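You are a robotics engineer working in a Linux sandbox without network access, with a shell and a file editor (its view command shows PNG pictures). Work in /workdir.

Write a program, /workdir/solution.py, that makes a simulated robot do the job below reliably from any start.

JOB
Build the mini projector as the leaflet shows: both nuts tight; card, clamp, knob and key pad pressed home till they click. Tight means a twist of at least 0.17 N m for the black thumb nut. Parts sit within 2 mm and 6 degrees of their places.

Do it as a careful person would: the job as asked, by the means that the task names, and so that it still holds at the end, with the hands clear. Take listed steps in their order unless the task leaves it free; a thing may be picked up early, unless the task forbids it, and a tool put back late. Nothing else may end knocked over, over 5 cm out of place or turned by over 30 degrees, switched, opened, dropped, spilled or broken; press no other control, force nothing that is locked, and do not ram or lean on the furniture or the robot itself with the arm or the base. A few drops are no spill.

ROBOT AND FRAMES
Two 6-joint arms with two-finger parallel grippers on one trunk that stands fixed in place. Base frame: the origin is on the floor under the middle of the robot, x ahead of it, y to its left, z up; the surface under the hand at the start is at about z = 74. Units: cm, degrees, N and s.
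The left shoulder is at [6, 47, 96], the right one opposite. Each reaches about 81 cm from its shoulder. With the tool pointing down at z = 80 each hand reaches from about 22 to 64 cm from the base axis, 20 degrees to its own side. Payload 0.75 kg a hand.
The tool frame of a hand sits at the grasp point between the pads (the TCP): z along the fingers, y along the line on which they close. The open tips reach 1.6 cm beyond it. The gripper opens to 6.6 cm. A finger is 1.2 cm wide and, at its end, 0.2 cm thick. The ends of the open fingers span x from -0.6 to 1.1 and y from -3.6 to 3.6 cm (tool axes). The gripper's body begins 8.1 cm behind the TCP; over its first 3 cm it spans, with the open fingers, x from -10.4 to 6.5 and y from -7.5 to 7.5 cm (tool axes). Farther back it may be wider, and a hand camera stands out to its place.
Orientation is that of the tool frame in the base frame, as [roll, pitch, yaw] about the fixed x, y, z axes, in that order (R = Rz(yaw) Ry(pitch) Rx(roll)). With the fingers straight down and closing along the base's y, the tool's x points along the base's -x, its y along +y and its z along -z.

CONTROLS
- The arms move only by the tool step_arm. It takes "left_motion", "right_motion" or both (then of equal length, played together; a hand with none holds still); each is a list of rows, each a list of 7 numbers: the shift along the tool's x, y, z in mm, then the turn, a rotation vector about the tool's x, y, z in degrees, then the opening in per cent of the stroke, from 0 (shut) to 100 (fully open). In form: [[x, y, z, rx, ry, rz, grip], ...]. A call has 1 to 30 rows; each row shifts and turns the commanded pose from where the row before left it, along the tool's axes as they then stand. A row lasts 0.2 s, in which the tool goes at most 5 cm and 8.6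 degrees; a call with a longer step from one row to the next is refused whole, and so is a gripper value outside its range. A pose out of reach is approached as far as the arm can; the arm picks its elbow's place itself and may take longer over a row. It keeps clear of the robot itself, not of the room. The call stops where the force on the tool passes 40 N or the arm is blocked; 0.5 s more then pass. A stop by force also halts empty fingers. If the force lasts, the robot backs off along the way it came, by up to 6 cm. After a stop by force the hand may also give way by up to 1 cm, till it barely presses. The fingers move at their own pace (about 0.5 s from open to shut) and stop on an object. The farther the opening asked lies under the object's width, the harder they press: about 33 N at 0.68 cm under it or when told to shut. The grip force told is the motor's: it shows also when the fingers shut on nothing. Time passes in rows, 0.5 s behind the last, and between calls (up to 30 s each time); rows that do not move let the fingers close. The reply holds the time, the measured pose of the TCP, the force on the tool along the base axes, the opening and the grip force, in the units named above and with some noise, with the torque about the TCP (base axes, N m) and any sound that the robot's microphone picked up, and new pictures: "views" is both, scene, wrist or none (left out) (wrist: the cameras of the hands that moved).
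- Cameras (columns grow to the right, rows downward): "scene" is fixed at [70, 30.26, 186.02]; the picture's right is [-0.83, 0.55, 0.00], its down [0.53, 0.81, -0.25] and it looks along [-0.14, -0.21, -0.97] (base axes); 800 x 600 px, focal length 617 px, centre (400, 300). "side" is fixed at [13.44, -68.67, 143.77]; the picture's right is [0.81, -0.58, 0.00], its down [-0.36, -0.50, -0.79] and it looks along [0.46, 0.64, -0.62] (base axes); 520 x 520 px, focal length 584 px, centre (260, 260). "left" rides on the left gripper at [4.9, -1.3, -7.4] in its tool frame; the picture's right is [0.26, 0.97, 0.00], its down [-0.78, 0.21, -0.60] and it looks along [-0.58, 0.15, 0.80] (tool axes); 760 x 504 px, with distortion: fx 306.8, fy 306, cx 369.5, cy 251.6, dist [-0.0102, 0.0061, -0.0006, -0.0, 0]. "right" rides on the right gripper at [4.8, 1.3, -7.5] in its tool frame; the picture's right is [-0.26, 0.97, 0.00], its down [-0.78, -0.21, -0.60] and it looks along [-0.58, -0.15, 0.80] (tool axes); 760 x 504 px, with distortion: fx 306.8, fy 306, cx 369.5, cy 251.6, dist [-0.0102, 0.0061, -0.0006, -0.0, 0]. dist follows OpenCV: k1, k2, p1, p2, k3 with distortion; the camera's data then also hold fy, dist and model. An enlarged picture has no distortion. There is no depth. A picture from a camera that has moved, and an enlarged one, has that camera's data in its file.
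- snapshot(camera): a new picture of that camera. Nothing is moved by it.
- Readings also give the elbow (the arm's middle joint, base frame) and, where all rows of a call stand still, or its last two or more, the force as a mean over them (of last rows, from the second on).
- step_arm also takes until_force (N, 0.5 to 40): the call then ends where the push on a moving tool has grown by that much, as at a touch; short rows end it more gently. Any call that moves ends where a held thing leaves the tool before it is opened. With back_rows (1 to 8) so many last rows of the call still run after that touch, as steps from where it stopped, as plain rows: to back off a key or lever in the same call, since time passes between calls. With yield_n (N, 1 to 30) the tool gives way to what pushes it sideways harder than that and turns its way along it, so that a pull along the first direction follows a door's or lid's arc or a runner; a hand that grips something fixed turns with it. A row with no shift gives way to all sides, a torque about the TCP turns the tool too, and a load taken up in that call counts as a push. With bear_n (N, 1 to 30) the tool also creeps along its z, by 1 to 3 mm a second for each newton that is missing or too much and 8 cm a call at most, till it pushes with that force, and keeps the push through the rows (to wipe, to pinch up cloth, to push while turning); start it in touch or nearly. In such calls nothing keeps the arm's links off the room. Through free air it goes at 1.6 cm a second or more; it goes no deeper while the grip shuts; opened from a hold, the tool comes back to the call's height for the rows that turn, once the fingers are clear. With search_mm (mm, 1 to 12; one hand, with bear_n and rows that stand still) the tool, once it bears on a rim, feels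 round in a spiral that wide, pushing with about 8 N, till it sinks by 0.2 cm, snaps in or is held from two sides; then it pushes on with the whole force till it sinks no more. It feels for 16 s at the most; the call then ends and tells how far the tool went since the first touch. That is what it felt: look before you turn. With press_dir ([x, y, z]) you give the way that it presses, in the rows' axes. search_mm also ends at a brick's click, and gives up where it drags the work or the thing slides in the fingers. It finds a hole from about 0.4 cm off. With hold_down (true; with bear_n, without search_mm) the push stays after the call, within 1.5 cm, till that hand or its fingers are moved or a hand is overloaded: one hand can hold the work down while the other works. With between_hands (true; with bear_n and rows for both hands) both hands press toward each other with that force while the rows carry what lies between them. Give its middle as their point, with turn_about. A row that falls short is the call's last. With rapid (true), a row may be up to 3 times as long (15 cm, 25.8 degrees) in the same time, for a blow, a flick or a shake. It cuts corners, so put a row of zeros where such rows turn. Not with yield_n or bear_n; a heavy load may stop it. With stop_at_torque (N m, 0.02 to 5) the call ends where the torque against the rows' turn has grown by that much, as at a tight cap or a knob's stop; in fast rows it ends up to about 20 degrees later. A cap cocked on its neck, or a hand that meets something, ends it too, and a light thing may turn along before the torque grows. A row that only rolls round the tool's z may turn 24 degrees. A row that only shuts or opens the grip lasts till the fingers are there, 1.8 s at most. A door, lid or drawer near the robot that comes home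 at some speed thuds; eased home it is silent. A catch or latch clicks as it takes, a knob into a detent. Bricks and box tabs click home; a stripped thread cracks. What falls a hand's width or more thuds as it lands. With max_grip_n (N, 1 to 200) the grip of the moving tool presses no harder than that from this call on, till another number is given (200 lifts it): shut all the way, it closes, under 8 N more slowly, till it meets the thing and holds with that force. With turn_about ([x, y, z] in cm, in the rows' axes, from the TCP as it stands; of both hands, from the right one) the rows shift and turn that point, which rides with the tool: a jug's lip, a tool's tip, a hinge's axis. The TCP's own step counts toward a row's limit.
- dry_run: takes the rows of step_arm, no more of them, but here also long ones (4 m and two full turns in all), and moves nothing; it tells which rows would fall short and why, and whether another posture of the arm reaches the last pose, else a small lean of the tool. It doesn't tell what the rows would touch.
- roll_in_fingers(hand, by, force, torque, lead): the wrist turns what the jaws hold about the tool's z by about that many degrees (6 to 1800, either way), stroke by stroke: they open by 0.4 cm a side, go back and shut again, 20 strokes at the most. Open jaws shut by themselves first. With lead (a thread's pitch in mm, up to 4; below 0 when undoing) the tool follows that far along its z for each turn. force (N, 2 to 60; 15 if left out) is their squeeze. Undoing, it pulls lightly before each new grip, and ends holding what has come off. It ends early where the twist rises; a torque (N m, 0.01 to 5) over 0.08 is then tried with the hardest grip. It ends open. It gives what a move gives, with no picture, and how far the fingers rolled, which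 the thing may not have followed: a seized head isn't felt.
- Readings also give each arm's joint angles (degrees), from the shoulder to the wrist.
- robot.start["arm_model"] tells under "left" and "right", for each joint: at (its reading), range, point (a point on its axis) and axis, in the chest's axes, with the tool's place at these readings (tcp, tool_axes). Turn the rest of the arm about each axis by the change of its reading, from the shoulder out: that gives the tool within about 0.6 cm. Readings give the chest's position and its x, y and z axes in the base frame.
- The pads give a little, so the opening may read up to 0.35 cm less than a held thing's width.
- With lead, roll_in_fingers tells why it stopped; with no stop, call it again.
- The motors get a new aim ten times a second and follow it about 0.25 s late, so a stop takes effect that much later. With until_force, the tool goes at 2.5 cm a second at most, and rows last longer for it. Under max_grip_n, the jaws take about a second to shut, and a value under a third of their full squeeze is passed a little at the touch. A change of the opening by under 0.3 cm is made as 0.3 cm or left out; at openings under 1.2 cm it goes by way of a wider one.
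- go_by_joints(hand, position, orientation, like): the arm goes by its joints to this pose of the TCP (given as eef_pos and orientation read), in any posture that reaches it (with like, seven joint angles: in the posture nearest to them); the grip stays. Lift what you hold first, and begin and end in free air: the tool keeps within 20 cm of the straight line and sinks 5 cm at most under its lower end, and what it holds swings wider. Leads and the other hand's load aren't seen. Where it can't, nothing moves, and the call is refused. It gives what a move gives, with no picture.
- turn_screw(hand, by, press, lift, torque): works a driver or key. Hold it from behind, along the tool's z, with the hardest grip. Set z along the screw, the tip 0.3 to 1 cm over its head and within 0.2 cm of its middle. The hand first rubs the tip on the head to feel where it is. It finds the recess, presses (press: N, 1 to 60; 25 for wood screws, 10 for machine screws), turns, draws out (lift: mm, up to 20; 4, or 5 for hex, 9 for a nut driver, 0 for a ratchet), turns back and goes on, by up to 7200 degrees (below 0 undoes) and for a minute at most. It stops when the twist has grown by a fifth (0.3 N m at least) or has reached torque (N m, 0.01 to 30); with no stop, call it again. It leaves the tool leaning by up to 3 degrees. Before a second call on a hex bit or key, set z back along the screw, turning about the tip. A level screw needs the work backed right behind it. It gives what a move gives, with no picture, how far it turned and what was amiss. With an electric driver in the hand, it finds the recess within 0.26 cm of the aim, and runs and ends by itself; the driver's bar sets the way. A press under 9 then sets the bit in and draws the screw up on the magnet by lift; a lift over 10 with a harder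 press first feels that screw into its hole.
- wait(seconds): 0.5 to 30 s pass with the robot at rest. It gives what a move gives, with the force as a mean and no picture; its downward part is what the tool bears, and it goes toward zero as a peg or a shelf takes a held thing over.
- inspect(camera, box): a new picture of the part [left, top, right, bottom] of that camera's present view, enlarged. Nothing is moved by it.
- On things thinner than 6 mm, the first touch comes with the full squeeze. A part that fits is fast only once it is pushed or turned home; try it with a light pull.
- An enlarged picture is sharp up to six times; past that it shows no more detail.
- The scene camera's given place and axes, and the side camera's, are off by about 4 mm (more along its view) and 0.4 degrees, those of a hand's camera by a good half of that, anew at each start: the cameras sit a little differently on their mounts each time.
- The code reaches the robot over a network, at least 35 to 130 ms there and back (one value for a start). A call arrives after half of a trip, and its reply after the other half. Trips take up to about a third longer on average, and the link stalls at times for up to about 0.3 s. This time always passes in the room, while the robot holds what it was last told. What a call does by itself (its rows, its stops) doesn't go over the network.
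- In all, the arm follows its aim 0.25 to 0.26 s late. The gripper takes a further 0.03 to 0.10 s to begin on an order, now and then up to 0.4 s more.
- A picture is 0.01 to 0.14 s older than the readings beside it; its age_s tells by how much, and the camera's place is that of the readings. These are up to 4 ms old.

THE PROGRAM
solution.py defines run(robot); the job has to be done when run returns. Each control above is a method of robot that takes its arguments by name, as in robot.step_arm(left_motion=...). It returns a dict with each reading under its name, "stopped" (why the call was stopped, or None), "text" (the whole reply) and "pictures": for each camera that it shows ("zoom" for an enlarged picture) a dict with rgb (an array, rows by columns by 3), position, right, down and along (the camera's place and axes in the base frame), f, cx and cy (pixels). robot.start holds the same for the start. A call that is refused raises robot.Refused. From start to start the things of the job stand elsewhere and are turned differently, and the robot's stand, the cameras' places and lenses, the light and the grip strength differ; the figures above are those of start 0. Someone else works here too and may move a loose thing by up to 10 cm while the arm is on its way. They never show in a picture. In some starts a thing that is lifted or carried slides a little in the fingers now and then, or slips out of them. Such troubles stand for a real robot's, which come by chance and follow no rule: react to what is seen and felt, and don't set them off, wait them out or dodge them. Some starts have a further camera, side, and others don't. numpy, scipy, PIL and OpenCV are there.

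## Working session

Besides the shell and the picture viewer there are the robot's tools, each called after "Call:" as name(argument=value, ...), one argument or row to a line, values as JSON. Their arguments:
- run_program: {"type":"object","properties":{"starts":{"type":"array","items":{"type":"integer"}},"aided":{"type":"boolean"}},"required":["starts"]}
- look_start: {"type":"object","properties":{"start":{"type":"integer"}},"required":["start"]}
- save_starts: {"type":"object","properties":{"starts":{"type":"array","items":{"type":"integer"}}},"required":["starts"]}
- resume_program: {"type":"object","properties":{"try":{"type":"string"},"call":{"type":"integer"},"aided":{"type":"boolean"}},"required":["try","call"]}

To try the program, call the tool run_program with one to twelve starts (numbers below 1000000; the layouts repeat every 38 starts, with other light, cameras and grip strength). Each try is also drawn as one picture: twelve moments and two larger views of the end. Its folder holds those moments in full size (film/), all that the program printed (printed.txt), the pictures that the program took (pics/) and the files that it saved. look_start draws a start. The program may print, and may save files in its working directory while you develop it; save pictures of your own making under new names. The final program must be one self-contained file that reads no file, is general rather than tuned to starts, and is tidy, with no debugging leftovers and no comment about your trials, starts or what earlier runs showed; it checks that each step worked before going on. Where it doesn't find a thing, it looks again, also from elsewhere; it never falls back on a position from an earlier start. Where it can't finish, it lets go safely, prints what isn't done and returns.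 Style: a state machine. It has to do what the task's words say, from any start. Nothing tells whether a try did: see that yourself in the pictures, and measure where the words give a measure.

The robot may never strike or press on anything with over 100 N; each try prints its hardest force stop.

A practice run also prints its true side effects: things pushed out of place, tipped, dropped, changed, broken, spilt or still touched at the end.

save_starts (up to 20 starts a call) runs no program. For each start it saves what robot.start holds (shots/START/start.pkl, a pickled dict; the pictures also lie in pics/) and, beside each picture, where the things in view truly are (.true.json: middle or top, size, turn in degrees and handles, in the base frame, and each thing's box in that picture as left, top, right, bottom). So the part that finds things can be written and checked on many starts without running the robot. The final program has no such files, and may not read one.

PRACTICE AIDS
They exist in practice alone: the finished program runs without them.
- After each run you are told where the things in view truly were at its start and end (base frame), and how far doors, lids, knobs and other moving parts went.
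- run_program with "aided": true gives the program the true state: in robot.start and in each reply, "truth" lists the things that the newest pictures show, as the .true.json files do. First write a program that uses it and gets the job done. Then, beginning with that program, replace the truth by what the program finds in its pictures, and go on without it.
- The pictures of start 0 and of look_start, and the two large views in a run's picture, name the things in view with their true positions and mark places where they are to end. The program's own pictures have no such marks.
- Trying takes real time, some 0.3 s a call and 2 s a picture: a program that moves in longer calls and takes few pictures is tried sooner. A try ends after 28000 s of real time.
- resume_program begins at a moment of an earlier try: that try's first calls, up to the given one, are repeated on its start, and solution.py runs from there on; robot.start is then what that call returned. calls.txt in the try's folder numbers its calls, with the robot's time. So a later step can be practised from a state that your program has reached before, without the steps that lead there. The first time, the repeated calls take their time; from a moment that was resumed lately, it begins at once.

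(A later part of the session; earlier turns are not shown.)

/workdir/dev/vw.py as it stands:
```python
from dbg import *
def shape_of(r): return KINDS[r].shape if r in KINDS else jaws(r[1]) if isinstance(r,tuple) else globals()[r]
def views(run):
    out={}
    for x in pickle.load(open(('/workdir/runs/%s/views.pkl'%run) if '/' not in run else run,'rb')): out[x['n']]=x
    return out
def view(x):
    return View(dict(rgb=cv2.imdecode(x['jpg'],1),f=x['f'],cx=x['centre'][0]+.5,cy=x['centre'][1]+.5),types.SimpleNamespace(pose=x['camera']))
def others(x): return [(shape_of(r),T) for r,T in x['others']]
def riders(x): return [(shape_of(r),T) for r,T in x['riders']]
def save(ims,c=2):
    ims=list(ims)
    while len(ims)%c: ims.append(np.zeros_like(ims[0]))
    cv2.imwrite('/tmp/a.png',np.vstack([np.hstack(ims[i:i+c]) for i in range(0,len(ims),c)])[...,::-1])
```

```bash
cd /workdir; cat dev/lg.py; python dev/lg.py 030_start2 "blue plate" 0 60; python dev/lg.py 030_start8 "blue plate" 0 50
```

```text
import sys,re
# lg.py RUN name [nth] [max]: log lines from the nth 'plan name' on, until the plan of another thing
L=open('/workdir/runs/%s/log.txt'%sys.argv[1]).read().split('\n'); name=sys.argv[2]; n=int(sys.argv[3]) if len(sys.argv)>3 else 0; mx=int(sys.argv[4]) if len(sys.argv)>4 else 60
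idx=[i for i,l in enumerate(L) if l.strip().startswith('plan '+name)]
out=[]
for l in L[idx[n]:]:
    if l.strip().startswith('plan') and not l.strip().startswith('plan '+name): break
    m=re.match(r'([A-Z_]+) t=(\d+) cpu=\d+ (c\d+)',l)
    if m: out.append(m.group(1)+' '+m.group(3)); continue
    s=l.strip()[:170]
    if out and re.fullmatch(r'[A-Z_]+ c\d+',out[-1]): out[-1]+=' '+s
    else: out.append(' '+s)
print('\n'.join(out[:mx]))
 plan blue plate left w5.0 lean0->(36,10)0
APPROACH c289 see #113 rack 0.49 d=[-0.2 0.1 0.3] [-0.2 0.2 -0.5]
 see #114 blue plate 0.45 d=[0.3 0.3 0.0] [1.1 0.3 -0.8] err [6 -2 0]
GRASP c292 servo [1.1 -0.2 -0.4]
 see #115 rack 0.42 d=[-0.3 0.1 -0.0] [-0.3 0.0 -0.3]
 see #116 blue plate 0.46 d=[-0.1 -0.1 -0.4] [0.4 0.5 -0.4] err [6 -2 -0]
 servo [0.3 1.0 -0.2] [-0.1 -0.2 0.5]
 grip 4.90 of 5.00 f=25.9
LIFT c297
CARRY c298 see #117 blue plate 0.53 d=[0.2 -0.9 0.1] [-1.1 -0.4 0.6] err [1 0 -1]
 see #118 chassis 0.45 d=[0.0 0.5 0.3] [0.0 -0.1 -0.1] err [2 1 1]
INSERT c300 servo [-1.4 0.3 0.1]
 see #119 blue plate 0.34 d=[0.1 -0.3 0.3] [-1.6 -0.7 0.5] err [1 0 0]
 see #120 chassis 0.53 d=[0.1 0.2 -0.1] [-0.0 -0.1 -0.1] err [2 1 0]
 servo [1.4 -0.9 1.2] [1.2 -1.3 0.3] [0.1 0.9 -1.0]
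 DOWN h 1.19 of 1.60 xy[0.2 1.1] F[0 2 0]
 servo [-0.5 0.8 -2.5]
 see #121 blue plate 0.39 d=[1.4 -5.0 4.0] [-16.5 2.2 -1.1] err [3 -4 4]
 ROCK0 h 0.42 -> 0.28 xy[-1.2 3.6] F[2 -3 4]
 ROCK1 h 0.28 -> 0.28 xy[-1.2 3.3] F[2 -2 9]
 ROCK2 h 0.28 -> 0.26 xy[-1.5 3.1] F[3 -3 14]
 see #122 blue plate 0.39 d=[0.4 1.9 0.8] [0.6 -0.7 -0.2] err [4 1 2]
 servo [-1.8 2.4 -0.6]
 see #123 blue plate 0.23 d=[-0.4 1.1 7.1] [-3.2 1.9 -0.6] err [3 2 10]
 see #124 chassis 0.51 d=[-0.1 0.3 -0.3] [-0.1 -0.0 -0.1] err [2 1 -0]
 servo [0.4 -2.2 -4.8] [-0.4 -2.0 -8.3] [-1.4 2.9 -14.4]
 DOWN h 2.56 of 1.60 xy[-1.8 3.4] F[-2 2 19] RIM
 ROCK0 h 2.56 -> 2.55 xy[-1.4 3.4] F[3 -3 10]
 ROCK1 h 2.55 -> 2.49 xy[-1.0 4.1] F[2 -4 14]
 ROCK2 h 2.49 -> 2.37 xy[-1.0 6.6] F[5 -6 14]
 see #125 blue plate 0.20 d=[-0.6 1.6 9.3] [4.1 0.6 2.0] err [4 -2 18]
 servo [4.3 4.9 2.2]
 see #126 blue plate 0.23 d=[0.9 0.8 8.5] [2.5 4.1 1.2] err [5 -3 17]
 see #127 chassis 0.51 d=[-0.0 1.3 -0.0] [-0.0 -0.1 0.5] err [2 0 0]
 servo [4.6 6.5 -9.4] [3.3 6.8 -12.9] [2.2 7.1 -21.0]
 DOWN h 3.20 of 1.60 xy[2.1 7.5] F[-7 4 26] RIM
 ROCK0 h 3.20 -> 3.22 xy[2.3 6.3] F[1 -6 11]
 ROCK1 h 3.22 -> 3.22 xy[2.6 5.9] F[0 -5 10]
 ROCK2 h 3.22 -> 3.21 xy[2.5 5.5] F[-1 -3 15]
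 see #128 blue plate 0.24 d=[-1.4 -1.7 2.3] [-4.4 -4.4 1.1] err [3 -4 18]
 servo [0.6 5.2 -3.9]
 see #129 blue plate 0.31 d=[1.1 -3.2 3.7] [-9.1 -0.8 0.1] err [4 -6 20]
 see #130 chassis 0.47 d=[0.1 0.6 -0.1] [0.0 -0.1 0.3] err [2 1 0]
 servo [-2.9 8.6 -12.1] [-3.5 8.3 -16.0] [-4.6 8.2 -24.3]
 DOWN h 3.60 of 1.60 xy[-5.2 9.7] F[-2 -4 25] RIM
 ROCK0 h 3.60 -> 3.65 xy[-2.2 5.5] F[4 -9 12]
 ROCK1 h 3.65 -> 3.66 xy[-1.4 4.2] F[4 -6 13]
 ROCK2 h 3.66 -> 3.63 xy[-1.8 2.4] F[2 -6 18]
 see #131 blue plate 0.34 d=[-0.8 4.6 -4.2] [10.5 -8.5 -0.4] err [5 1 15]
 insert: the blue plate does not enter its seat
RECOVER c338
CHOOSE c340 plan blue plate left w5.0 lean28->(32,32)17 + left w5.0 lean13->(36,10)0
CARRY c341 see #132 blue plate 0.35 d=[2.0 0.4 0.2] [1.1 -4.4 -1.4] err [-2 -2 14]
SET_DOWN c345 TEXT c347 stopped in row 3 (left hand): the force on the tool passed its limit at 40 N (the readings are from after the stop); the commanded pose is now the measured one
 set_down: the left arm stopped in row 3 (left hand): the force on the tool passed its limit at 40 N (the readings are from after the stop); the commanded pose is now the 
 servo [-1.5 -4.8 -1.6]
RECOVER c347
CHOOSE c349 plan blue plate left w5.0 lean19->(32,32)17
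CARRY c349 see #133 blue plate 0.27 d=[1.1 -0.6 -7.2] [-0.9 -0.8 -0.5] err [6 6 2]
CHOOSE c353 plan blue plate left w5.0 lean18->(32,32)18
 plan blue plate left w5.0 lean0->(38,1)0
APPROACH c282 see #112 rack 0.59 d=[-1.0 0.5 -0.2] [0.2 0.1 0.1]
 see #113 blue plate 0.52 d=[-0.8 0.5 0.1] [0.9 1.1 -0.2] err [4 -5 0]
GRASP c285 servo [-1.0 1.2 1.3]
 see #114 rack 0.55 d=[-0.3 0.2 0.6] [-0.2 0.1 -0.0]
 see #115 blue plate 0.50 d=[-0.1 0.1 0.2] [0.3 0.9 -0.3] err [4 -5 0]
 servo [0.0 -0.2 0.3] [-0.3 -0.5 -0.4]
 grip 4.90 of 5.00 f=26.7
LIFT c290
CARRY c291 see #116 blue plate 0.45 d=[0.0 -0.1 0.4] [0.5 -1.0 0.2] err [0 -4 0]
 see #117 chassis 0.62 d=[-0.1 0.1 0.1] [-0.0 0.2 -0.1] err [0 -4 1]
INSERT c293 servo [0.4 -0.6 -1.2]
 see #118 blue plate 0.48 d=[-0.1 0.0 -0.0] [0.5 0.3 0.2] err [0 -5 0]
 see #119 chassis 0.68 d=[-0.2 -0.1 -0.2] [0.0 0.1 0.1] err [0 -5 0]
 servo [0.0 0.7 0.2] [-0.0 -0.1 -0.6] [0.4 0.3 -2.6]
 DOWN h 1.36 of 1.60 xy[0.2 0.4] F[-0 1 6] RIM
 ROCK0 h 1.36 -> 0.65 xy[0.8 -0.9] F[2 -0 -0]
 ROCK0 h 0.65 -> 0.03 xy[0.6 -1.1] F[3 -2 7]
 see #120 blue plate 0.48 d=[2.0 -2.8 5.8] [2.0 -0.1 0.1] err [3 -7 6]
 ROCK0 h 0.62 -> 0.61 xy[-1.4 1.5] F[1 -1 8]
 ROCK1 h 0.61 -> 0.62 xy[-1.4 1.7] F[3 -2 12]
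 ROCK2 h 0.62 -> 0.62 xy[-1.5 1.6] F[0 -3 12]
 see #121 blue plate 0.51 d=[-1.1 2.9 -2.0] [4.8 3.2 2.2] err [1 -4 4]
 servo [0.5 -0.7 1.2]
 see #122 blue plate 0.42 d=[-0.3 -0.7 -0.2] [-1.7 -0.2 -0.8] err [0 -5 4]
 see #123 chassis 0.62 d=[-1.1 1.5 0.3] [0.1 0.1 -0.2] err [0 -4 1]
 servo [1.4 -3.1 3.0] [0.3 -2.8 -1.3] [-0.1 -0.9 -5.2]
 DOWN h 1.62 of 1.60 xy[-0.0 -1.1] F[-4 7 9] RIM
 ROCK0 h 1.62 -> 0.83 xy[0.6 -0.8] F[1 0 -0]
 ROCK0 h 0.83 -> 0.43 xy[0.4 -0.2] F[0 1 6]
 ROCK0 h 0.43 -> 0.44 xy[0.6 1.1] F[-1 2 11]
 ROCK1 h 0.44 -> 0.44 xy[0.7 1.5] F[-0 1 14]
 ROCK2 h 0.44 -> 0.44 xy[0.7 1.4] F[-1 1 13]
 see #124 blue plate 0.46 d=[0.3 0.2 0.6] [1.7 -1.2 0.2] err [1 -6 4]
 servo [-0.1 1.4 1.1]
 see #125 blue plate 0.38 d=[-0.0 0.5 -0.1] [2.8 -0.7 0.3] err [1 -4 4]
 see #126 chassis 0.63 d=[-0.3 0.7 -0.1] [-0.0 0.1 -0.2] err [1 -4 0]
 servo [2.2 1.0 8.2] [1.2 0.3 4.9] [0.0 -0.2 -2.6]
 DOWN h 1.35 of 1.60 xy[0.0 -0.5] F[-2 3 4] RIM
 ROCK0 h 1.35 -> 0.89 xy[0.7 -0.5] F[1 -2 1]
 ROCK0 h 0.89 -> 0.46 xy[1.1 -0.6] F[2 -1 4]
 ROCK0 h 0.46 -> 0.45 xy[0.9 -0.3] F[1 1 7]
 ROCK1 h 0.45 -> 0.45 xy[0.8 -0.2] F[-1 1 10]
 ROCK2 h 0.45 -> 0.45 xy[1.0 -0.2] F[0 0 13]
 see #127 blue plate 0.49 d=[0.6 0.0 3.9] [3.9 2.5 0.7] err [2 -5 7]
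 servo [-2.3 0.3 -2.8]
 see #128 blue plate 0.36 d=[-0.3 -0.4 -1.9] [-1.7 -1.0 -0.2] err [1 -5 6]
 see #129 chassis 0.64 d=[-1.1 1.7 -0.1] [0.0 0.1 -0.6] err [1 -4 0]
 servo [1.9 -2.6 1.2] [0.1 -2.0 -2.9] [0.5 0.5 -5.9]
 DOWN h 1.69 of 1.60 xy[0.7 0.3] F[-4 8 12] RIM
```

```bash
cd /workdir; mkdir -p data/v; for s in 0 1 2 3 4 5 7 8 9 10; do cp runs/030_start$s/views.pkl data/v/030_$s.pkl; done; du -sh data/v; cat dev/raw.py dev/sh.py; cat src/40_vision.py
```

```text
260M	data/v
from vw import *
import sys
# raw.py radius run:n ... -> plain crops
ims=[]; R=float(sys.argv[1])
for a in sys.argv[2:]:
    run,ns=a.split(':'); V=views('/workdir/data/v/%s.pkl'%run)
    for n in ns.split(','):
        x=V[int(n.rstrip('o'))]; v=view(x); sh=shape_of(x['name'])
        im=overlay(v,sh,x['fit'],others(x),limit=700) if n.endswith('o') else gam(v.rgb,0.6)
        ims.append(cropv(im,v,apply(x['fit'],sh.centre),R,500))
save(ims,min(3,len(ims)))
import sys,cv2,numpy as np
# usage: sh.py run ids... -> /tmp/a.png
run=sys.argv[1]; ids=sys.argv[2:]
ims=[cv2.imread('/workdir/runs/%s/o%03d.jpg'%(run,int(i))) for i in ids]
W,H=(760,504) if len(ims)<=4 else (570,378)
ims=[cv2.resize(i,(W,H),interpolation=cv2.INTER_AREA) for i in ims]
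c=min(len(ims),2 if len(ims)<=4 else 3)
while len(ims)%c: ims.append(np.zeros_like(ims[0]))
cv2.imwrite('/tmp/a.png',np.vstack([np.hstack(ims[i:i+c]) for i in range(0,len(ims),c)]))


# ---------------------------------------------------------------- pictures and model fitting

class View:
    """A distortion-free picture and the frame of its camera (x right, y down, z ahead)."""

    def __init__(self, picture, camera):
        self.rgb = np.ascontiguousarray(picture["rgb"][..., :3])
        self.f = float(picture["f"])
        self.centre = np.array([picture["cx"], picture["cy"]], float) - 0.5
        self.size = np.array(self.rgb.shape[1::-1])
        self.camera, self.levels = camera, {}

    @property
    def pose(self):
        return self.camera.pose

    def pixels(self, local):
        return local[..., :2] / np.maximum(local[..., 2:], 0.05) * self.f + self.centre

    def project(self, points):
        return self.pixels(apply(inv(self.pose), points))

    def inside(self, uv, margin=2):
        return ((uv >= margin) & (uv <= self.size - 1 - margin)).all(-1)

    def on_plane(self, uv, z):
        """Where the rays of these pixels meet a level plane."""
        uv = np.asarray(uv, float)
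        rays = np.concatenate([(uv - self.centre) / self.f, np.ones(uv.shape[:-1] + (1,))], -1) @ self.pose[:3, :3].T
        return self.pose[:3, 3] + rays * ((z - self.pose[2, 3]) / np.minimum(rays[..., 2:], -1e-3))

    def scale_at(self, point):
        """Pixels to the centimetre at this place."""
        return self.f / max(1.0, apply(inv(self.pose), point)[2])

    def shrunk(self, factor):
        rgb = cv2.resize(self.rgb, None, fx=factor, fy=factor, interpolation=cv2.INTER_AREA)
        cx, cy = (self.centre + 0.5) * factor
        return View({"rgb": rgb, "f": self.f * factor, "cx": cx, "cy": cy}, self.camera)

    def tones(self, blur):
        """The picture's log colours, smoothed by so many pixels."""
        blur = round(blur * 2) / 2
        if blur not in self.levels:
            self.levels[blur] = tone(cv2.GaussianBlur(self.rgb.astype(np.float32), (0, 0), blur))
        return self.levels[blur]

    def departure(self):
        """Each pixel's tone less that of the blue table cloth."""
        tones = self.tones(0.5)
        some = tones[::3, ::3]
        blue = (some[..., 1] < -0.2) & (some[..., 2] < 0.1 - 0.25 * some[..., 1])
        return tones - (np.median(some[blue], axis=0) if blue.mean() > 0.03 else tone(CLOTH))

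    def lookup(self, uv, blur):
        flat = uv.reshape(len(uv), -1, 2).astype(np.float32)
        found = cv2.remap(self.tones(blur), flat, None, cv2.INTER_LINEAR, borderMode=cv2.BORDER_REPLICATE)
        return found.reshape(uv.shape[:-1] + (3,))


def camera_pose(picture):
    u, _, v = np.linalg.svd(np.array([picture["right"], picture["down"], picture["along"]], float).T)
    T = shift(*picture["position"])
    T[:3, :3] = u @ v
    return T


TONE_AXES = np.array([[0.45, 0.45, 0.45], [0.9, 0.0, -0.9], [-0.55, 1.1, -0.55]], np.float32)


def tone(rgb):
    """Lightness and two colour opponents, on a log scale so that light and colour cast are offsets."""
    logs = np.log(np.asarray(rgb, np.float32) + 10)
    return cv2.transform(logs, TONE_AXES) if logs.ndim == 3 else logs @ TONE_AXES.T


def cast(view, items, uv):
    """What the pixels would show of the (shape, pose) items: item index or -1, face, depth, colour."""
    rays = np.c_[(uv - view.centre) / view.f, np.ones(len(uv))].astype(np.float32)
    depth, owner, face = np.full(len(uv), np.inf, np.float32), np.full(len(uv), -1), np.zeros(len(uv), int)
    if not len(uv):
        return owner, face, depth, np.zeros((0, 3))
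    u, v = np.ascontiguousarray(uv.T)
    to_camera = inv(view.pose)
    for k, (shape, pose) in enumerate(items):
        T = to_camera @ pose
        local = apply(T, shape.vertices)
        corners, starts = view.pixels(local), shape.vertex_start[:-1]
        lows, highs = np.minimum.reduceat(corners, starts), np.maximum.reduceat(corners, starts)
        seen = (np.maximum.reduceat(local[:, 2], starts) > 0.1) & (lows < uv.max(0)).all(1) & (highs > uv.min(0)).all(1)
        normals = (shape.planes[:, :3] @ T[:3, :3].T).astype(np.float32)
        outside = (shape.planes[:, 3] - normals @ T[:3, 3]).astype(np.float32)
        for s in np.flatnonzero(seen):
            index = np.flatnonzero((u >= lows[s, 0]) & (u <= highs[s, 0]) & (v >= lows[s, 1]) & (v <= highs[s, 1]))
            if not len(index):
                continue
            a, b = shape.face_start[s], shape.face_start[s + 1]
            slope = normals[a:b] @ rays[index].T
            reach = -outside[a:b, None] / np.where(slope == 0, 1e-9, slope)
            entry = np.where(slope < 0, reach, -np.inf)
            near = entry.max(0)
            hit = (near < np.where(slope < 0, np.inf, reach).min(0)) & (near > 0) & (near < depth[index] - 1e-3)
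            index = index[hit]
            depth[index], owner[index], face[index] = near[hit], k, a + entry[:, hit].argmax(0)
    colour = np.tile(np.array(CLOTH, float), (len(uv), 1))
    for k, (shape, pose) in enumerate(items):
        faces = face[owner == k]
        colour[owner == k] = shape.colours[faces] * (0.68 + 0.32 * shape.planes[faces, :3] @ pose[2, :3])[:, None]
    return owner, face, depth, colour


class Outline:
    """The edges of a posed shape that a view should show, with the colour step expected across each."""

    def __init__(self, view, shape, pose, others, limit, side=1.3, only=None):
        T = inv(view.pose) @ pose
        facing = ((inv(T)[:3, 3] - shape.samples)[:, None] * shape.normals).sum(2) > 0
        local = apply(T, shape.samples)
        uv = view.pixels(local)
        wanted = np.where(shape.smooth, facing[:, 0] != facing[:, 1], facing.any(1))
        if only is not None:
            wanted &= only(shape.samples)
        index = np.flatnonzero(wanted & (local[:, 2] > 1) & view.inside(uv, 3))
        index = index[thin(len(index), 3 * limit)]
        local, uv = local[index], uv[index]
        run = view.pixels(local + 0.01 * shape.tangents[index] @ T[:3, :3].T) - uv
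        normal = unit(run[:, ::-1] * [1, -1])
        owner, face, _, colour = cast(view, [(shape, pose)] + others, np.vstack([uv - side * normal, uv + side * normal]))
        solid = np.digitize(face, shape.face_start).reshape(2, -1)
        own = (owner == 0).reshape(2, -1) & (solid == np.digitize(shape.links[index, 2], shape.face_start))
        tones = tone(colour).reshape(2, -1, 3)
        step = tones[1] - tones[0]
        strength = np.linalg.norm(step, axis=1)
        lengthwise = np.linalg.norm(run, axis=1) * local[:, 2] / view.f > 0.002
        keep = np.flatnonzero(own.any(0) & (strength > 0.1) & lengthwise)
        keep = keep[thin(len(keep), limit)]
        self.view, self.index, self.uv, self.normal = view, index[keep], uv[keep], normal[keep]
        self.step, self.strength = unit(step[keep]).astype(np.float32), strength[keep]
        self.weight = np.clip(self.strength / 0.4, 0.3, 1.5)
        self.scale = view.f / local[keep, 2]
        axes = view.pose[:3, :3].T
        slide = (axes[None, :2] - (local[keep, :2] / local[keep, 2:])[:, :, None] * axes[2]) * self.scale[:, None, None]
        lever = (shape.samples[self.index] - shape.centre) @ pose[:3, :3].T
        self.motion = np.concatenate([slide, np.cross(lever[:, None], slide)], 2)

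    def response(self, uv, blur):
        """How well the picture shows each edge at its places uv (edges x places x 2), from 0 to 1."""
        reach = self.normal[:, None] * (0.5 + blur)
        seen = self.view.lookup(uv + reach, blur) - self.view.lookup(uv - reach, blur)
        agree = np.maximum(np.einsum("nkc,nc->nk", seen, self.step), 0)
        agree *= agree ** 2 / (np.einsum("nkc,nkc->nk", seen, seen) + 1e-6)
        return agree ** 2 / (agree ** 2 + (0.03 + 0.2 * self.strength[:, None]) ** 2), agree


def thin(count, limit):
    return np.arange(count) if count <= limit else np.sort(np.random.default_rng(0).choice(count, limit, False))


def nudged(shape, pose, delta):
    """The pose shifted, and turned about the shape's centre, in the frame's own axes."""
    centre = apply(pose, shape.centre)
    return shift(*centre) @ from_twist(delta) @ shift(*-centre) @ pose


def offset(shape, start, pose):
    centre = apply(start, shape.centre)
    return to_twist(shift(*-centre) @ pose @ inv(start) @ shift(*centre))


def spread(move, rise, tilt, spin):
    """Covariance of a pose from its deviations: level and upright in cm, tilt and spin in degrees."""
    return np.diag(np.square([move, move, rise, tilt * DEG, tilt * DEG, spin * DEG]))


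def rough_poses(view, shape, pose, cov, others, count, only=None):
    """The few best alignments found by an annealed search through the prior."""
    edges = Outline(view, shape, pose, others, 160, only=only)
    if len(edges.uv) < 8:
        return []
    root = np.linalg.cholesky(cov)
    motion = (edges.motion @ root).astype(np.float32)
    cells = 20
    cell = max(1.0, 3.0 * np.sqrt((motion ** 2).sum(2)).max(1).mean() / cells)
    grid = np.stack(np.meshgrid(*[np.arange(-cells, cells + 1)] * 2), -1).reshape(-1, 2).astype(np.float32) * cell
    places = edges.uv[:, None].astype(np.float32) + grid
    width = 2 * cells + 1
    patch = (edges.response(places, max(1.0, 0.5 * cell))[0] * (edges.weight / edges.weight.sum())[:, None])
    patch = patch.reshape(-1, width).astype(np.float32)
    wide = cv2.blur(cv2.dilate(patch, np.ones((3, 3), np.uint8)), (3, 3))
    base = (np.arange(len(motion)) * width * width).astype(np.int32)
    steps_u, steps_v = motion[:, 0].T / cell, motion[:, 1].T / cell

    def rate(trials, table):
        u = np.clip(trials @ steps_u + (cells + 0.5), 0, width - 1).astype(np.int32)
        v = np.clip(trials @ steps_v + (cells + 0.5), 0, width - 1).astype(np.int32)
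        return table.ravel().take(base + v * width + u).sum(1) - 0.004 * (trials ** 2).sum(1)

    rng = np.random.default_rng(1)
    metric = np.einsum("nia,nib->ab", motion, motion) / len(motion) / cell ** 2
    trials = (rng.standard_normal((2500, 6)) * 1.25).astype(np.float32)
    trials[0] = 0
    for size, table, kept in ((None, wide, 40), (1.5, wide, 16), (0.9, patch, 8), (0.5, patch, count)):
        if size:
            jitter = np.linalg.cholesky(np.linalg.inv(metric / size ** 2 + 4 * np.eye(6)))
            copies = np.repeat(trials, 1000 // len(trials), 0)
            trials = np.vstack([trials, copies + rng.standard_normal(copies.shape) @ jitter.T]).astype(np.float32)
        scores = rate(trials, table)
        best = []
        while len(best) < kept and scores.max() > -1:
            best.append((scores.max(), trials[scores.argmax()]))
            apart = trials - best[-1][1]
            scores[((apart @ metric) * apart).sum(1) < 9] = -1
        trials = np.array([t for _, t in best])
    return [nudged(shape, pose, root @ t) for score, t in best if score > 0.72 * best[0][0]]


class Fit:
    """A fitted pose with its covariance, the prior it began from, and a merit: about the share of edges found."""

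    def __init__(self, pose, cov=None, start=None, prior=None, merit=0.0):
        self.pose, self.cov, self.start, self.prior, self.merit = pose, cov, start, prior, merit


def edge_matches(edges, reach):
    """Candidate places along each edge's normal and how strongly the picture supports them."""
    pitch = max(0.5, reach / 12)
    steps = np.arange(-reach, reach + 0.01, pitch)
    level, raw = edges.response(edges.uv[:, None] + steps[None, :, None] * edges.normal[:, None], max(1.0, pitch))
    before, middle, after = raw[:, :-2], raw[:, 1:-1], raw[:, 2:]
    peak = (middle >= before) & (middle > after)
    fine = 0.5 * (before - after) / np.minimum(before - 2 * middle + after, -1e-6)
    return steps[1:-1] + pitch * np.where(peak, fine, 0), level[:, 1:-1] * peak


def refine(view, shape, pose, start, cov, others, reaches, limit=400, only=None):
    """Robust least squares on the edges, with the prior (start, cov)."""
    prior = np.linalg.inv(cov)
    for reach in reaches:
        edges = Outline(view, shape, pose, others, limit, only=only)
        if len(edges.uv) < 8:
            return Fit(pose)
        places, support = edge_matches(edges, reach)
        rows = np.einsum("ni,nia->na", edges.normal, edges.motion)
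        weight, slack = edges.weight, 0.7 + 0.008 * edges.scale
        drift, delta = offset(shape, start, pose), np.zeros(6)
        for width in np.geomspace(max(reach / 2.5, 1.0), max(reach / 8, 0.5), 7):
            sigma = np.maximum(width, slack)
            error = places - (rows @ delta)[:, None]
            odds = support * np.exp(-0.5 * (error / sigma[:, None]) ** 2)
            total = odds.sum(1)
            w = weight * total / (total + 0.15) / sigma ** 2 * min(1.0, 100 / len(rows))
            info = (rows.T * w) @ rows + prior
            pull = (odds * error).sum(1) / (total + 1e-9)
            delta = delta + np.linalg.solve(info, rows.T @ (w * pull) - prior @ (drift + delta))
        pose = nudged(shape, pose, delta)
    drift = offset(shape, start, pose)
    quality = float((weight * odds.max(1)).sum() / weight.sum())
    return Fit(pose, np.linalg.inv(info), start, cov, quality * len(rows) / (len(rows) + 10) - 0.002 * drift @ prior @ drift)


def fit(view, shape, start, cov, others=(), riders=(), count=3, only=None):
    """Aligns a shape with the view. Others stay where they are; riders move with the shape."""
    def context(pose):
        return list(others) + [(s, pose @ T) for s, T in riders]

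    rough = rough_poses(view, shape, start, cov, context(start), count, only)
    tried = [refine(view, shape, T, start, cov, context(T), (9,), 200, only) for T in rough]
    if not tried:
        return Fit(start)
    best = max(tried, key=lambda f: f.merit)
    return refine(view, shape, best.pose, start, cov, context(best.pose), (6, 3.5), only=only)
```

```bash
cd /workdir/dev; export OMP_NUM_THREADS=1 OPENBLAS_NUM_THREADS=1; python raw.py 6.5 030_8:118o,120,120o 030_2:119o,121,121o
```

```text
(no output)
```

View /tmp/a.png

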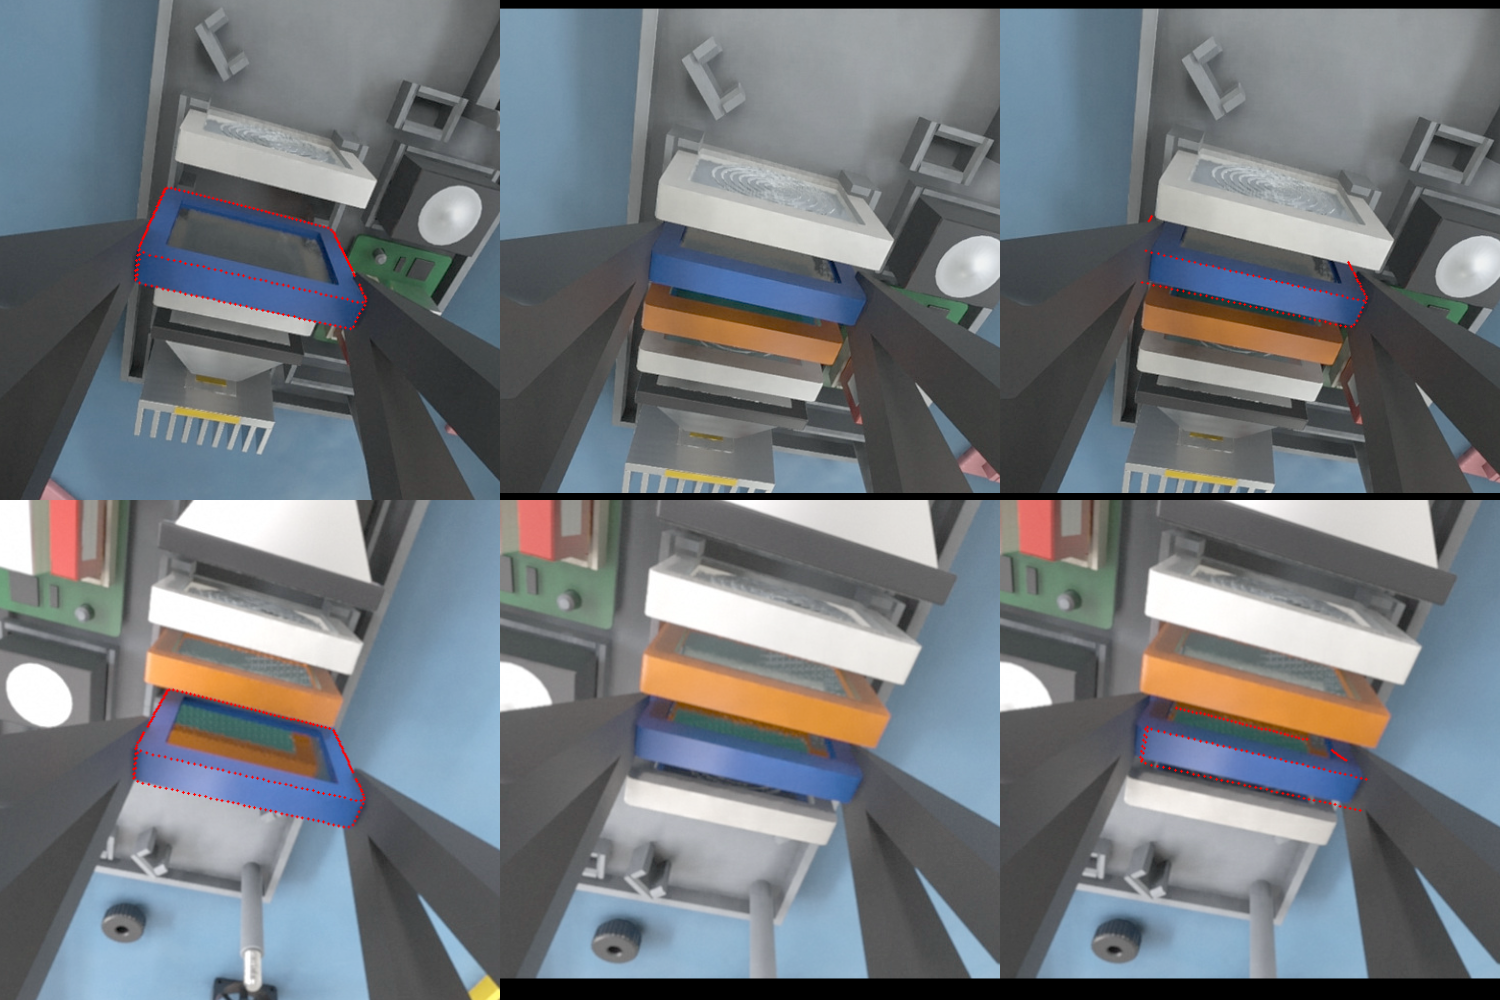

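```bash
cd /workdir; cat src/45_match.py; python dev/lg.py 030_start8 "knob" 1 22;  python dev/lg.py 030_start4 "lens" 0 12; python dev/lg.py 030_start10 "lens" 0 12; python dev/lg.py 030_start0 "lens" 0 10; grep -n TRUTH runs/030_start{0,4,8,9}/log.txt | grep -v -E "lamp|funnel|groov|orange|blue|mirror|card|board|fan|chassis" | cut -c1-170 | head -40
```

```text
# ---------------------------------------------------------------- telling things from the cloth and from each other

def squash(departure):
    """Colour departures pressed into the unit ball, with shade counting for little."""
    departure = departure * np.array([0.22, 1, 1], np.float32)
    return departure / np.sqrt((departure ** 2).sum(-1, keepdims=True) + 0.09)


def silhouette(view, items, margin=0):
    mask = np.zeros(view.rgb.shape[:2], np.uint8)
    for shape, pose in items:
        local = apply(inv(view.pose) @ pose, shape.vertices)
        uv = np.clip(view.pixels(local), -2e4, 2e4).astype(np.int32)
        for a, b in zip(shape.vertex_start, shape.vertex_start[1:]):
            if local[a:b, 2].min() > 0.3:
                cv2.fillConvexPoly(mask, cv2.convexHull(uv[a:b]), 1)
    return cv2.dilate(mask, np.ones((2 * margin + 1,) * 2, np.uint8)) > 0


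def table_outline(view):
    """The corners, in the base frame, of as much of the table as the view shows."""
    cloth = (np.linalg.norm(view.departure[..., 1:], axis=2) < 0.16).astype(np.uint8)
    cloth = cv2.morphologyEx(cloth, cv2.MORPH_OPEN, np.ones((7, 7), np.uint8))
    _, labels, stats, _ = cv2.connectedComponentsWithStats(cloth)
    wide = 1 + np.flatnonzero(stats[1:, 4] >= 0.15 * stats[1:, 4].max(initial=1))
    rows, columns = np.nonzero(np.isin(labels, wide)[::2, ::2])
    points = view.on_plane(2.0 * np.c_[columns, rows], TABLE)[:, :2]
    return points[np.abs(points - (50, 0)).max(1) < 80]


def pixel_grid(low, high):
    return np.stack(np.meshgrid(np.arange(low[0], high[0]), np.arange(low[1], high[1])), -1).astype(float)


class Matcher:
    """Slides drawings of posed shapes over the free part of a view."""

    def __init__(self, view, free):
        self.view, self.pad = view, int(view.size.max() // 3)
        self.seen = squash(view.departure) * free[..., None]
        signal = np.dstack([2 * self.seen, -1.0 * free]).astype(np.float32)
        self.signal = np.pad(signal, ((self.pad,) * 2, (self.pad,) * 2, (0, 0)))

    def slide(self, parts, pose, reach):
        """The best pose within reach (pixels) and how much of the picture the parts explain there."""
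        view, items = self.view, [(shape, pose @ T) for shape, T in parts]
        corners = np.vstack([view.project(apply(T, shape.vertices)) for shape, T in items])
        low = np.maximum(np.floor(corners.min(0)).astype(int), reach - self.pad)
        high = np.minimum(np.ceil(corners.max(0)).astype(int) + 1, view.size + self.pad - reach)
        if (high <= low).any():
            return 0.0, pose
        grid = pixel_grid(low, high)
        drawing = squash(tone(cast(view, items, grid.reshape(-1, 2))[3]) - tone(CLOTH)).reshape(grid.shape[:2] + (3,))
        drawing = np.dstack([drawing, (drawing ** 2).sum(2)]).astype(np.float32)
        (left, top), (right, bottom) = low + self.pad - reach, high + self.pad + reach
        _, gain, _, step = cv2.minMaxLoc(cv2.matchTemplate(self.signal[top:bottom, left:right], drawing, cv2.TM_CCORR))
        centre = apply(pose, parts[0][0].centre)
        return gain, shift(*view.on_plane(view.project(centre) + step - reach, centre[2]) - centre) @ pose


def likeness(view, shape, pose, others):
    """How well the picture's colours agree with the shape's, from 0 to 1."""
    corners = view.project(apply(pose, shape.vertices))
    uv = np.random.default_rng(0).uniform(corners.min(0), corners.max(0), (900, 2))
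    uv = uv[view.inside(uv)]
    owner, _, _, colour = cast(view, [(shape, pose)] + others, uv)
    columns, rows = np.round(uv[owner == 0]).astype(int).T
    if len(rows) < 10:
        return 0.0
    error = squash(view.departure[rows, columns]) - squash(tone(colour[owner == 0]) - tone(CLOTH))
    return float(np.exp(-(error ** 2).sum(1) / 0.25).mean())
 plan knob right w2.7 lean0->(28,-16)0
APPROACH c54 see #15 knob 0.35 d=[1.4 -0.8 1.7] [-0.3 -0.4 -1.2]
 audit board 17 of 411
 audit funnel 81 of 409
 see #16 funnel 0.59 d=[0.3 0.2 -1.4] [0.1 -0.3 -0.0] err [-3 -3 -1]
GRASP c58 servo [-0.3 -0.7 -3.0]
 see #17 knob 0.43 d=[-0.0 0.0 1.1] [-0.1 -0.1 -0.6]
 servo [-0.9 0.4 -0.6] [0.0 0.9 1.4]
 grip 2.69 of 2.72 f=29.2
LIFT c63
CARRY c64 see #18 knob 0.29 d=[1.2 -1.2 -2.8] [0.1 -1.6 -0.0]
 audit board 18 of 423
 audit funnel 82 of 409
 see #19 funnel 0.59 d=[0.2 0.2 -1.1] [0.1 -0.2 0.1] err [-3 -3 -1]
SET_DOWN c69 servo [0.1 1.7 1.8] [1.0 2.6 2.3] [1.5 3.3 -1.4]
RELEASE c72
CHOOSE c74
 plan lens right w3.0 lean0->(26,6)0
CALIBRATE c334 fingers 0.70 [-0.18 -0.12 0.14]
 see #134 chassis 0.53 d=[-5.1 -14.1 -3.4] [-0.7 3.0 -3.0] err [-5 -11 -2]
 fingers 0.74 [-0.00 0.00 0.00]
 see #135 chassis 0.58 d=[1.7 -1.3 0.3] [-0.2 0.6 -0.3] err [1 1 1]
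 fingers 0.52 [-0.01 0.00 0.01]
 see #136 chassis 0.55 d=[0.8 -1.4 -0.4] [-0.3 0.4 0.1] err [1 1 1]
CHOOSE c341 plan lens right w3.0 lean0->(26,6)0
APPROACH c341 see #137 lens 0.43 d=[2.3 1.6 -0.6] [-0.2 -0.1 0.6] err [9 -5 -2]
GRASP c344 servo [1.2 -1.0 -1.3]
 see #138 lens 0.44 d=[-0.1 0.0 -0.2] [-0.2 -0.2 0.1] err [9 -5 -1]
 servo [-0.3 1.3 1.0] [-1.3 -0.0 1.0]
 plan lens right w3.0 lean0->(40,-1)0
APPROACH c361 see #163 lens 0.59 d=[-0.1 0.1 0.4] [-0.2 -0.4 -0.2] err [4 1 0]
 audit knob 12 of 120
GRASP c364 servo [0.5 -0.3 0.8]
 see #164 lens 0.58 d=[0.0 0.2 1.0] [-0.1 -0.3 0.0] err [4 1 1]
 servo [-0.5 0.5 0.8] [-1.4 0.0 -0.5]
 grip 3.38 of 3.00 f=33.0
 grasp: the fingers did not close on the lens
RECOVER c369
CHOOSE c372 plan lens right w3.5 lean0->(41,-1)0
APPROACH c372 see #165 lens 0.57 d=[0.4 0.1 0.9] [-0.0 -0.3 -0.3] err [5 1 1]
 audit knob 15 of 123
 plan lens right w3.0 lean12->(30,9)12
APPROACH c367 TRUTH c370 projector lens [31.6 -11.0 75.8] -> [30.6 -6.0 75.8] tilt 20 yaw -52.0
 see #145 lens 0.09 d=[-0.2 38.3 -0.6] [0.3 -0.3 6.7] err [12 -9 -1]
 enter lens 0.47 [30.9 -5.7] -52
 approach: the lens is not where it was
RECOVER c373
CHOOSE c375 plan lens left w3.5 lean12->(30,9)12
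APPROACH c377 see #146 lens 0.59 d=[0.4 -2.4 0.7] [-0.1 0.1 0.1] err [3 1 1]
GRASP c381 servo [0.1 -1.8 1.3]
 see #147 lens 0.51 d=[0.2 -0.1 0.6] [0.1 -0.2 -0.1] err [2 2 0]
runs/030_start0/log.txt:159:   TRUTH c155 speaker [61.6 50.3 75.1] -> [34.5 10.2 75.9] tilt 0 yaw -151.0
runs/030_start0/log.txt:425:   TRUTH c370 projector lens [31.6 -11.0 75.8] -> [30.6 -6.0 75.8] tilt 20 yaw -52.0
runs/030_start0/log.txt:453:   TRUTH c401 projector lens [30.6 -6.0 75.8] -> [29.8 9.3 77.4] tilt 22 yaw -150.0
runs/030_start0/log.txt:523:   TRUTH c474 white projector cover [65.0 -24.5 77.4] -> [51.8 -32.5 77.4] tilt 0 yaw 89.0
runs/030_start0/log.txt:538:   TRUTH c489 white projector cover [51.8 -32.5 77.4] -> [50.5 -26.8 78.2] tilt 5 yaw 117.0
runs/030_start0/log.txt:563:   TRUTH c520 white projector cover [50.5 -26.8 78.2] -> [37.0 8.1 79.0] tilt 0 yaw -151.0
runs/030_start0/log.txt:589:   TRUTH c542 black thumb nut [27.4 -19.7 74.6] -> [32.3 -0.4 81.2] tilt 0 yaw 14.0
runs/030_start0/log.txt:596:   TRUTH c556 black thumb nut [32.2 -0.4 81.1] -> [31.7 -0.4 81.0] tilt 0 yaw 97.0
runs/030_start0/log.txt:609:   TRUTH c571 white projector cover [36.6 7.9 79.0] -> [36.2 7.6 79.0] tilt 0 yaw -154.0
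runs/030_start0/log.txt:610:   TRUTH c571 black thumb nut [31.6 -0.4 80.9] -> [31.0 -0.6 80.8] tilt 0 yaw 180.0
runs/030_start0/log.txt:617:   TRUTH c588 black thumb nut [30.9 -0.6 80.8] -> [30.4 -0.7 80.7] tilt 0 yaw -100.0
runs/030_start4/log.txt:80:   TRUTH c79 speaker [40.6 17.1 75.1] -> [37.6 26.0 75.1] tilt 0 yaw -169.0
runs/030_start4/log.txt:116:   TRUTH c114 speaker [37.6 26.0 75.1] -> [30.8 6.6 75.9] tilt 0 yaw 30.0
runs/030_start4/log.txt:445:   TRUTH c379 projector lens [30.6 -14.3 75.9] -> [26.3 5.5 77.4] tilt 0 yaw -150.0
runs/030_start4/log.txt:535:   TRUTH c468 white projector cover [51.5 -29.4 77.4] -> [33.6 4.2 79.0] tilt 0 yaw -150.0
runs/030_start4/log.txt:575:   TRUTH c504 speaker [30.7 6.5 75.9] -> [30.4 6.0 75.9] tilt 0 yaw 30.0
runs/030_start4/log.txt:576:   TRUTH c504 projector lens [26.2 5.4 77.4] -> [25.9 4.9 77.4] tilt 0 yaw -150.0
runs/030_start4/log.txt:577:   TRUTH c504 white projector cover [33.6 4.1 79.0] -> [33.2 3.6 79.0] tilt 0 yaw -150.0
runs/030_start4/log.txt:593:   TRUTH c511 speaker [30.4 6.0 75.9] -> [29.9 5.7 75.9] tilt 0 yaw 28.0
runs/030_start4/log.txt:594:   TRUTH c511 projector lens [25.9 4.9 77.4] -> [25.4 4.6 77.4] tilt 0 yaw -152.0
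runs/030_start4/log.txt:595:   TRUTH c511 white projector cover [33.2 3.6 79.0] -> [32.7 3.1 79.0] tilt 0 yaw -152.0
runs/030_start4/log.txt:611:   TRUTH c518 speaker [29.9 5.7 75.9] -> [29.6 5.3 75.9] tilt 0 yaw 27.0
runs/030_start4/log.txt:612:   TRUTH c518 projector lens [25.4 4.6 77.4] -> [25.0 4.3 77.4] tilt 0 yaw -153.0
runs/030_start4/log.txt:613:   TRUTH c518 white projector cover [32.7 3.1 79.0] -> [32.3 2.7 79.0] tilt 0 yaw -153.0
runs/030_start4/log.txt:629:   TRUTH c527 speaker [29.6 5.3 75.9] -> [29.3 4.7 75.9] tilt 0 yaw 26.0
runs/030_start4/log.txt:630:   TRUTH c527 projector lens [25.0 4.3 77.4] -> [24.7 3.8 77.4] tilt 0 yaw -154.0
runs/030_start4/log.txt:631:   TRUTH c527 white projector cover [32.3 2.7 79.0] -> [31.9 2.1 79.0] tilt 0 yaw -154.0
runs/030_start4/log.txt:646:   TRUTH c535 speaker [29.3 4.7 75.9] -> [28.9 4.3 75.9] tilt 0 yaw 25.0
runs/030_start4/log.txt:647:   TRUTH c535 white projector cover [31.9 2.1 79.0] -> [31.5 1.7 79.0] tilt 0 yaw -155.0
runs/030_start4/log.txt:684:   TRUTH c567 black thumb nut [60.1 -16.3 74.6] -> [47.7 0.1 74.6] tilt 0 yaw 44.0
runs/030_start4/log.txt:700:   TRUTH c585 black thumb nut [47.7 0.1 74.6] -> [32.1 15.7 74.6] tilt 0 yaw 166.0
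runs/030_start4/log.txt:721:   TRUTH c605 black thumb nut [32.1 15.7 74.6] -> [36.7 9.5 81.2] tilt 0 yaw 160.0
runs/030_start8/log.txt:156:   TRUTH c145 speaker [36.5 46.2 75.1] -> [31.7 2.5 75.9] tilt 0 yaw -105.0
runs/030_start8/log.txt:679:   TRUTH c607 projector lens [59.3 -14.7 75.8] -> [27.3 1.6 77.4] tilt 1 yaw -113.0
runs/030_start8/log.txt:769:   TRUTH c693 white projector cover [52.6 -27.8 77.4] -> [33.9 5.1 79.0] tilt 0 yaw -113.0
runs/030_start8/log.txt:798:   TRUTH c717 black thumb nut [30.2 -39.6 74.6] -> [35.2 -4.6 81.2] tilt 0 yaw -40.0
runs/030_start8/log.txt:825:   TRUTH c779 black thumb nut [34.5 -4.5 80.7] -> [33.7 -4.5 80.6] tilt 0 yaw -74.0
runs/030_start9/log.txt:86:   TRUTH c86 projector lens [29.0 -2.4 75.8] -> [31.7 -24.5 75.8] tilt 0 yaw 0.0
runs/030_start9/log.txt:218:   TRUTH c211 speaker [30.8 21.9 75.1] -> [35.0 10.3 75.9] tilt 0 yaw 29.0
runs/030_start9/log.txt:524:   TRUTH c473 projector lens [31.7 -24.5 75.8] -> [30.5 9.4 77.4] tilt 0 yaw -151.0
```

```bash
cd /workdir; grep -n -E "enter|funnel|SURVEY|SWEEP|sweep|nut" runs/030_start1/log.txt | cut -c1-130 | head -60; python dev/sh.py 030_start1 12 13 14 15; tail -32 runs/030_start8/log.txt | head -20 | cut -c1-140
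```

```text
1:SURVEY t=0 cpu=0 c0
2:   enter leaflet 0.39 [62.2 16.4] 6
3:   enter cover 0.67 [49.0 -12.3] 93
4:   enter rack 0.63 [40.8 45.9] -85
5:   enter chassis 0.56 [31.9 18.7] -86
6:   enter stand 0.67 [31.4 40.6] 79
7:   enter keypad 0.63 [24.0 -9.4] 108
8:   enter nut 0.60 [42.7 1.6] 5
9:   enter board 0.59 [51.9 6.1] -17
10:   enter speaker 0.58 [47.6 29.9] 153
11:   enter funnel 0.56 [32.0 58.2] 31
12:   enter cradle 0.55 [30.7 -1.1] 90
13:   enter clamp 0.54 [18.3 16.5] 90
14:   enter lamp 0.50 [59.3 47.7] 2
15:   enter fan 0.49 [47.2 18.8] 96
16:   enter knob 0.44 [45.7 13.8] 16
17:   enter lens 0.53 [21.8 0.7] 134
18:SWEEP t=6 cpu=11 c22
35:sweep: cannot find the nut
38:SURVEY t=166 cpu=14 c84
39:SWEEP t=171 cpu=15 c87
40:sweep: cannot find the nut
43:SURVEY t=290 cpu=18 c136
44:SWEEP t=296 cpu=18 c139
45:   enter nut 0.21 [42.4 2.0] 14
51:   audit funnel 92 of 493
52:   see #12 funnel 0.00 d=[-0.0 0.0 -0.0] [0.0 0.0 0.0] err [-6 -3 -0]
55:   audit nut 41 of 56
56:   see #14 nut 0.15 d=[-3.4 -12.0 1.7] [0.1 -4.1 -2.0] err [220 -72 3]
57:approach: the funnel has been moved
60:SURVEY t=377 cpu=21 c172
61:   enter funnel 0.56 [31.7 58.1] 31
62:SWEEP t=385 cpu=21 c178
63:   enter nut 0.23 [56.3 -17.7] -96
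68:   audit funnel 73 of 493
69:   see #16 funnel 0.00 d=[0.0 0.0 -0.0] [0.0 0.0 0.0] err [-5 -3 -0]
71:approach: the funnel has been moved
74:SURVEY t=519 cpu=25 c230
75:   enter funnel 0.56 [31.7 58.1] 31
80:   audit funnel 88 of 493
81:   see #18 funnel 0.00 d=[0.0 0.0 0.0] [0.0 0.0 0.0] err [-5 -3 -0]
84:approach: the funnel has been moved
87:SURVEY t=540 cpu=26 c243
88:   enter funnel 0.56 [31.7 58.1] 31
93:   audit funnel 93 of 493
94:   see #21 funnel 0.00 d=[0.0 0.0 0.0] [0.0 0.0 0.0] err [-5 -3 -0]
97:approach: the funnel has been moved
100:SURVEY t=561 cpu=27 c256
101:   enter funnel 0.56 [31.7 58.1] 31
106:   audit funnel 104 of 493
107:   see #24 funnel 0.66 d=[1.8 2.3 -5.6] [0.4 -0.3 -0.1] err [-4 -0 -6]
118:   audit funnel 106 of 493
119:   see #28 funnel 0.65 d=[2.0 2.6 -6.2] [0.5 -0.3 -0.0] err [-4 0 -6]
124:SURVEY t=613 cpu=29 c282
126:   enter lens 0.56 [32.9 -12.4] -120
141:   audit funnel 109 of 493
142:   see #33 funnel 0.00 d=[0.0 0.0 0.0] [0.0 0.0 0.0] err [-5 -3 -0]
145:carry: the funnel has been moved
148:SURVEY t=648 cpu=30 c302
149:   enter funnel 0.56 [31.7 58.1] 31
   see #301 knob 0.29 d=[-0.2 0.5 1.5] [0.5 0.4 -0.5] 
GRASP t=1607 cpu=52 c965
   servo [1.9 -1.4 0.5]
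   see #302 knob 0.30 d=[0.0 0.3 0.5] [0.1 0.1 -0.3] 
   servo [0.9 0.4 -0.5] [0.3 -0.4 -0.4]
   grip 2.69 of 2.72 f=29.7
LIFT t=1614 cpu=52 c970
CARRY t=1616 cpu=52 c971
   see #303 knob 0.47 d=[1.0 -0.6 -2.0] [2.3 0.0 -0.1] 
   see #304 projector 0.49 d=[-0.7 0.9 1.1] [-0.5 -0.6 0.2] 
INSERT t=1619 cpu=52 c973
   servo [-1.7 0.5 -3.5]
   see #305 knob 0.43 d=[0.2 0.0 -0.5] [-0.5 0.1 0.1] 
   see #306 projector 0.38 d=[-0.0 0.4 0.3] [0.3 -0.2 0.1] 
   servo [-1.4 -0.1 0.9] [-0.1 -0.7 -0.2] [-0.4 -0.1 -1.3]
   DOWN h 0.53 of 0.90 xy[-0.4 -0.2] F[0 -0 4] 
   servo [-0.6 -0.2 -7.6]
   ROCK0 h 0.50 -> -0.06 xy[-0.6 0.5] F[2 3 6] 
   see #307 knob 0.41 d=[0.1 0.1 -0.0] [-0.5 0.8 0.3] 
PRESS t=1630 cpu=53 c981
```

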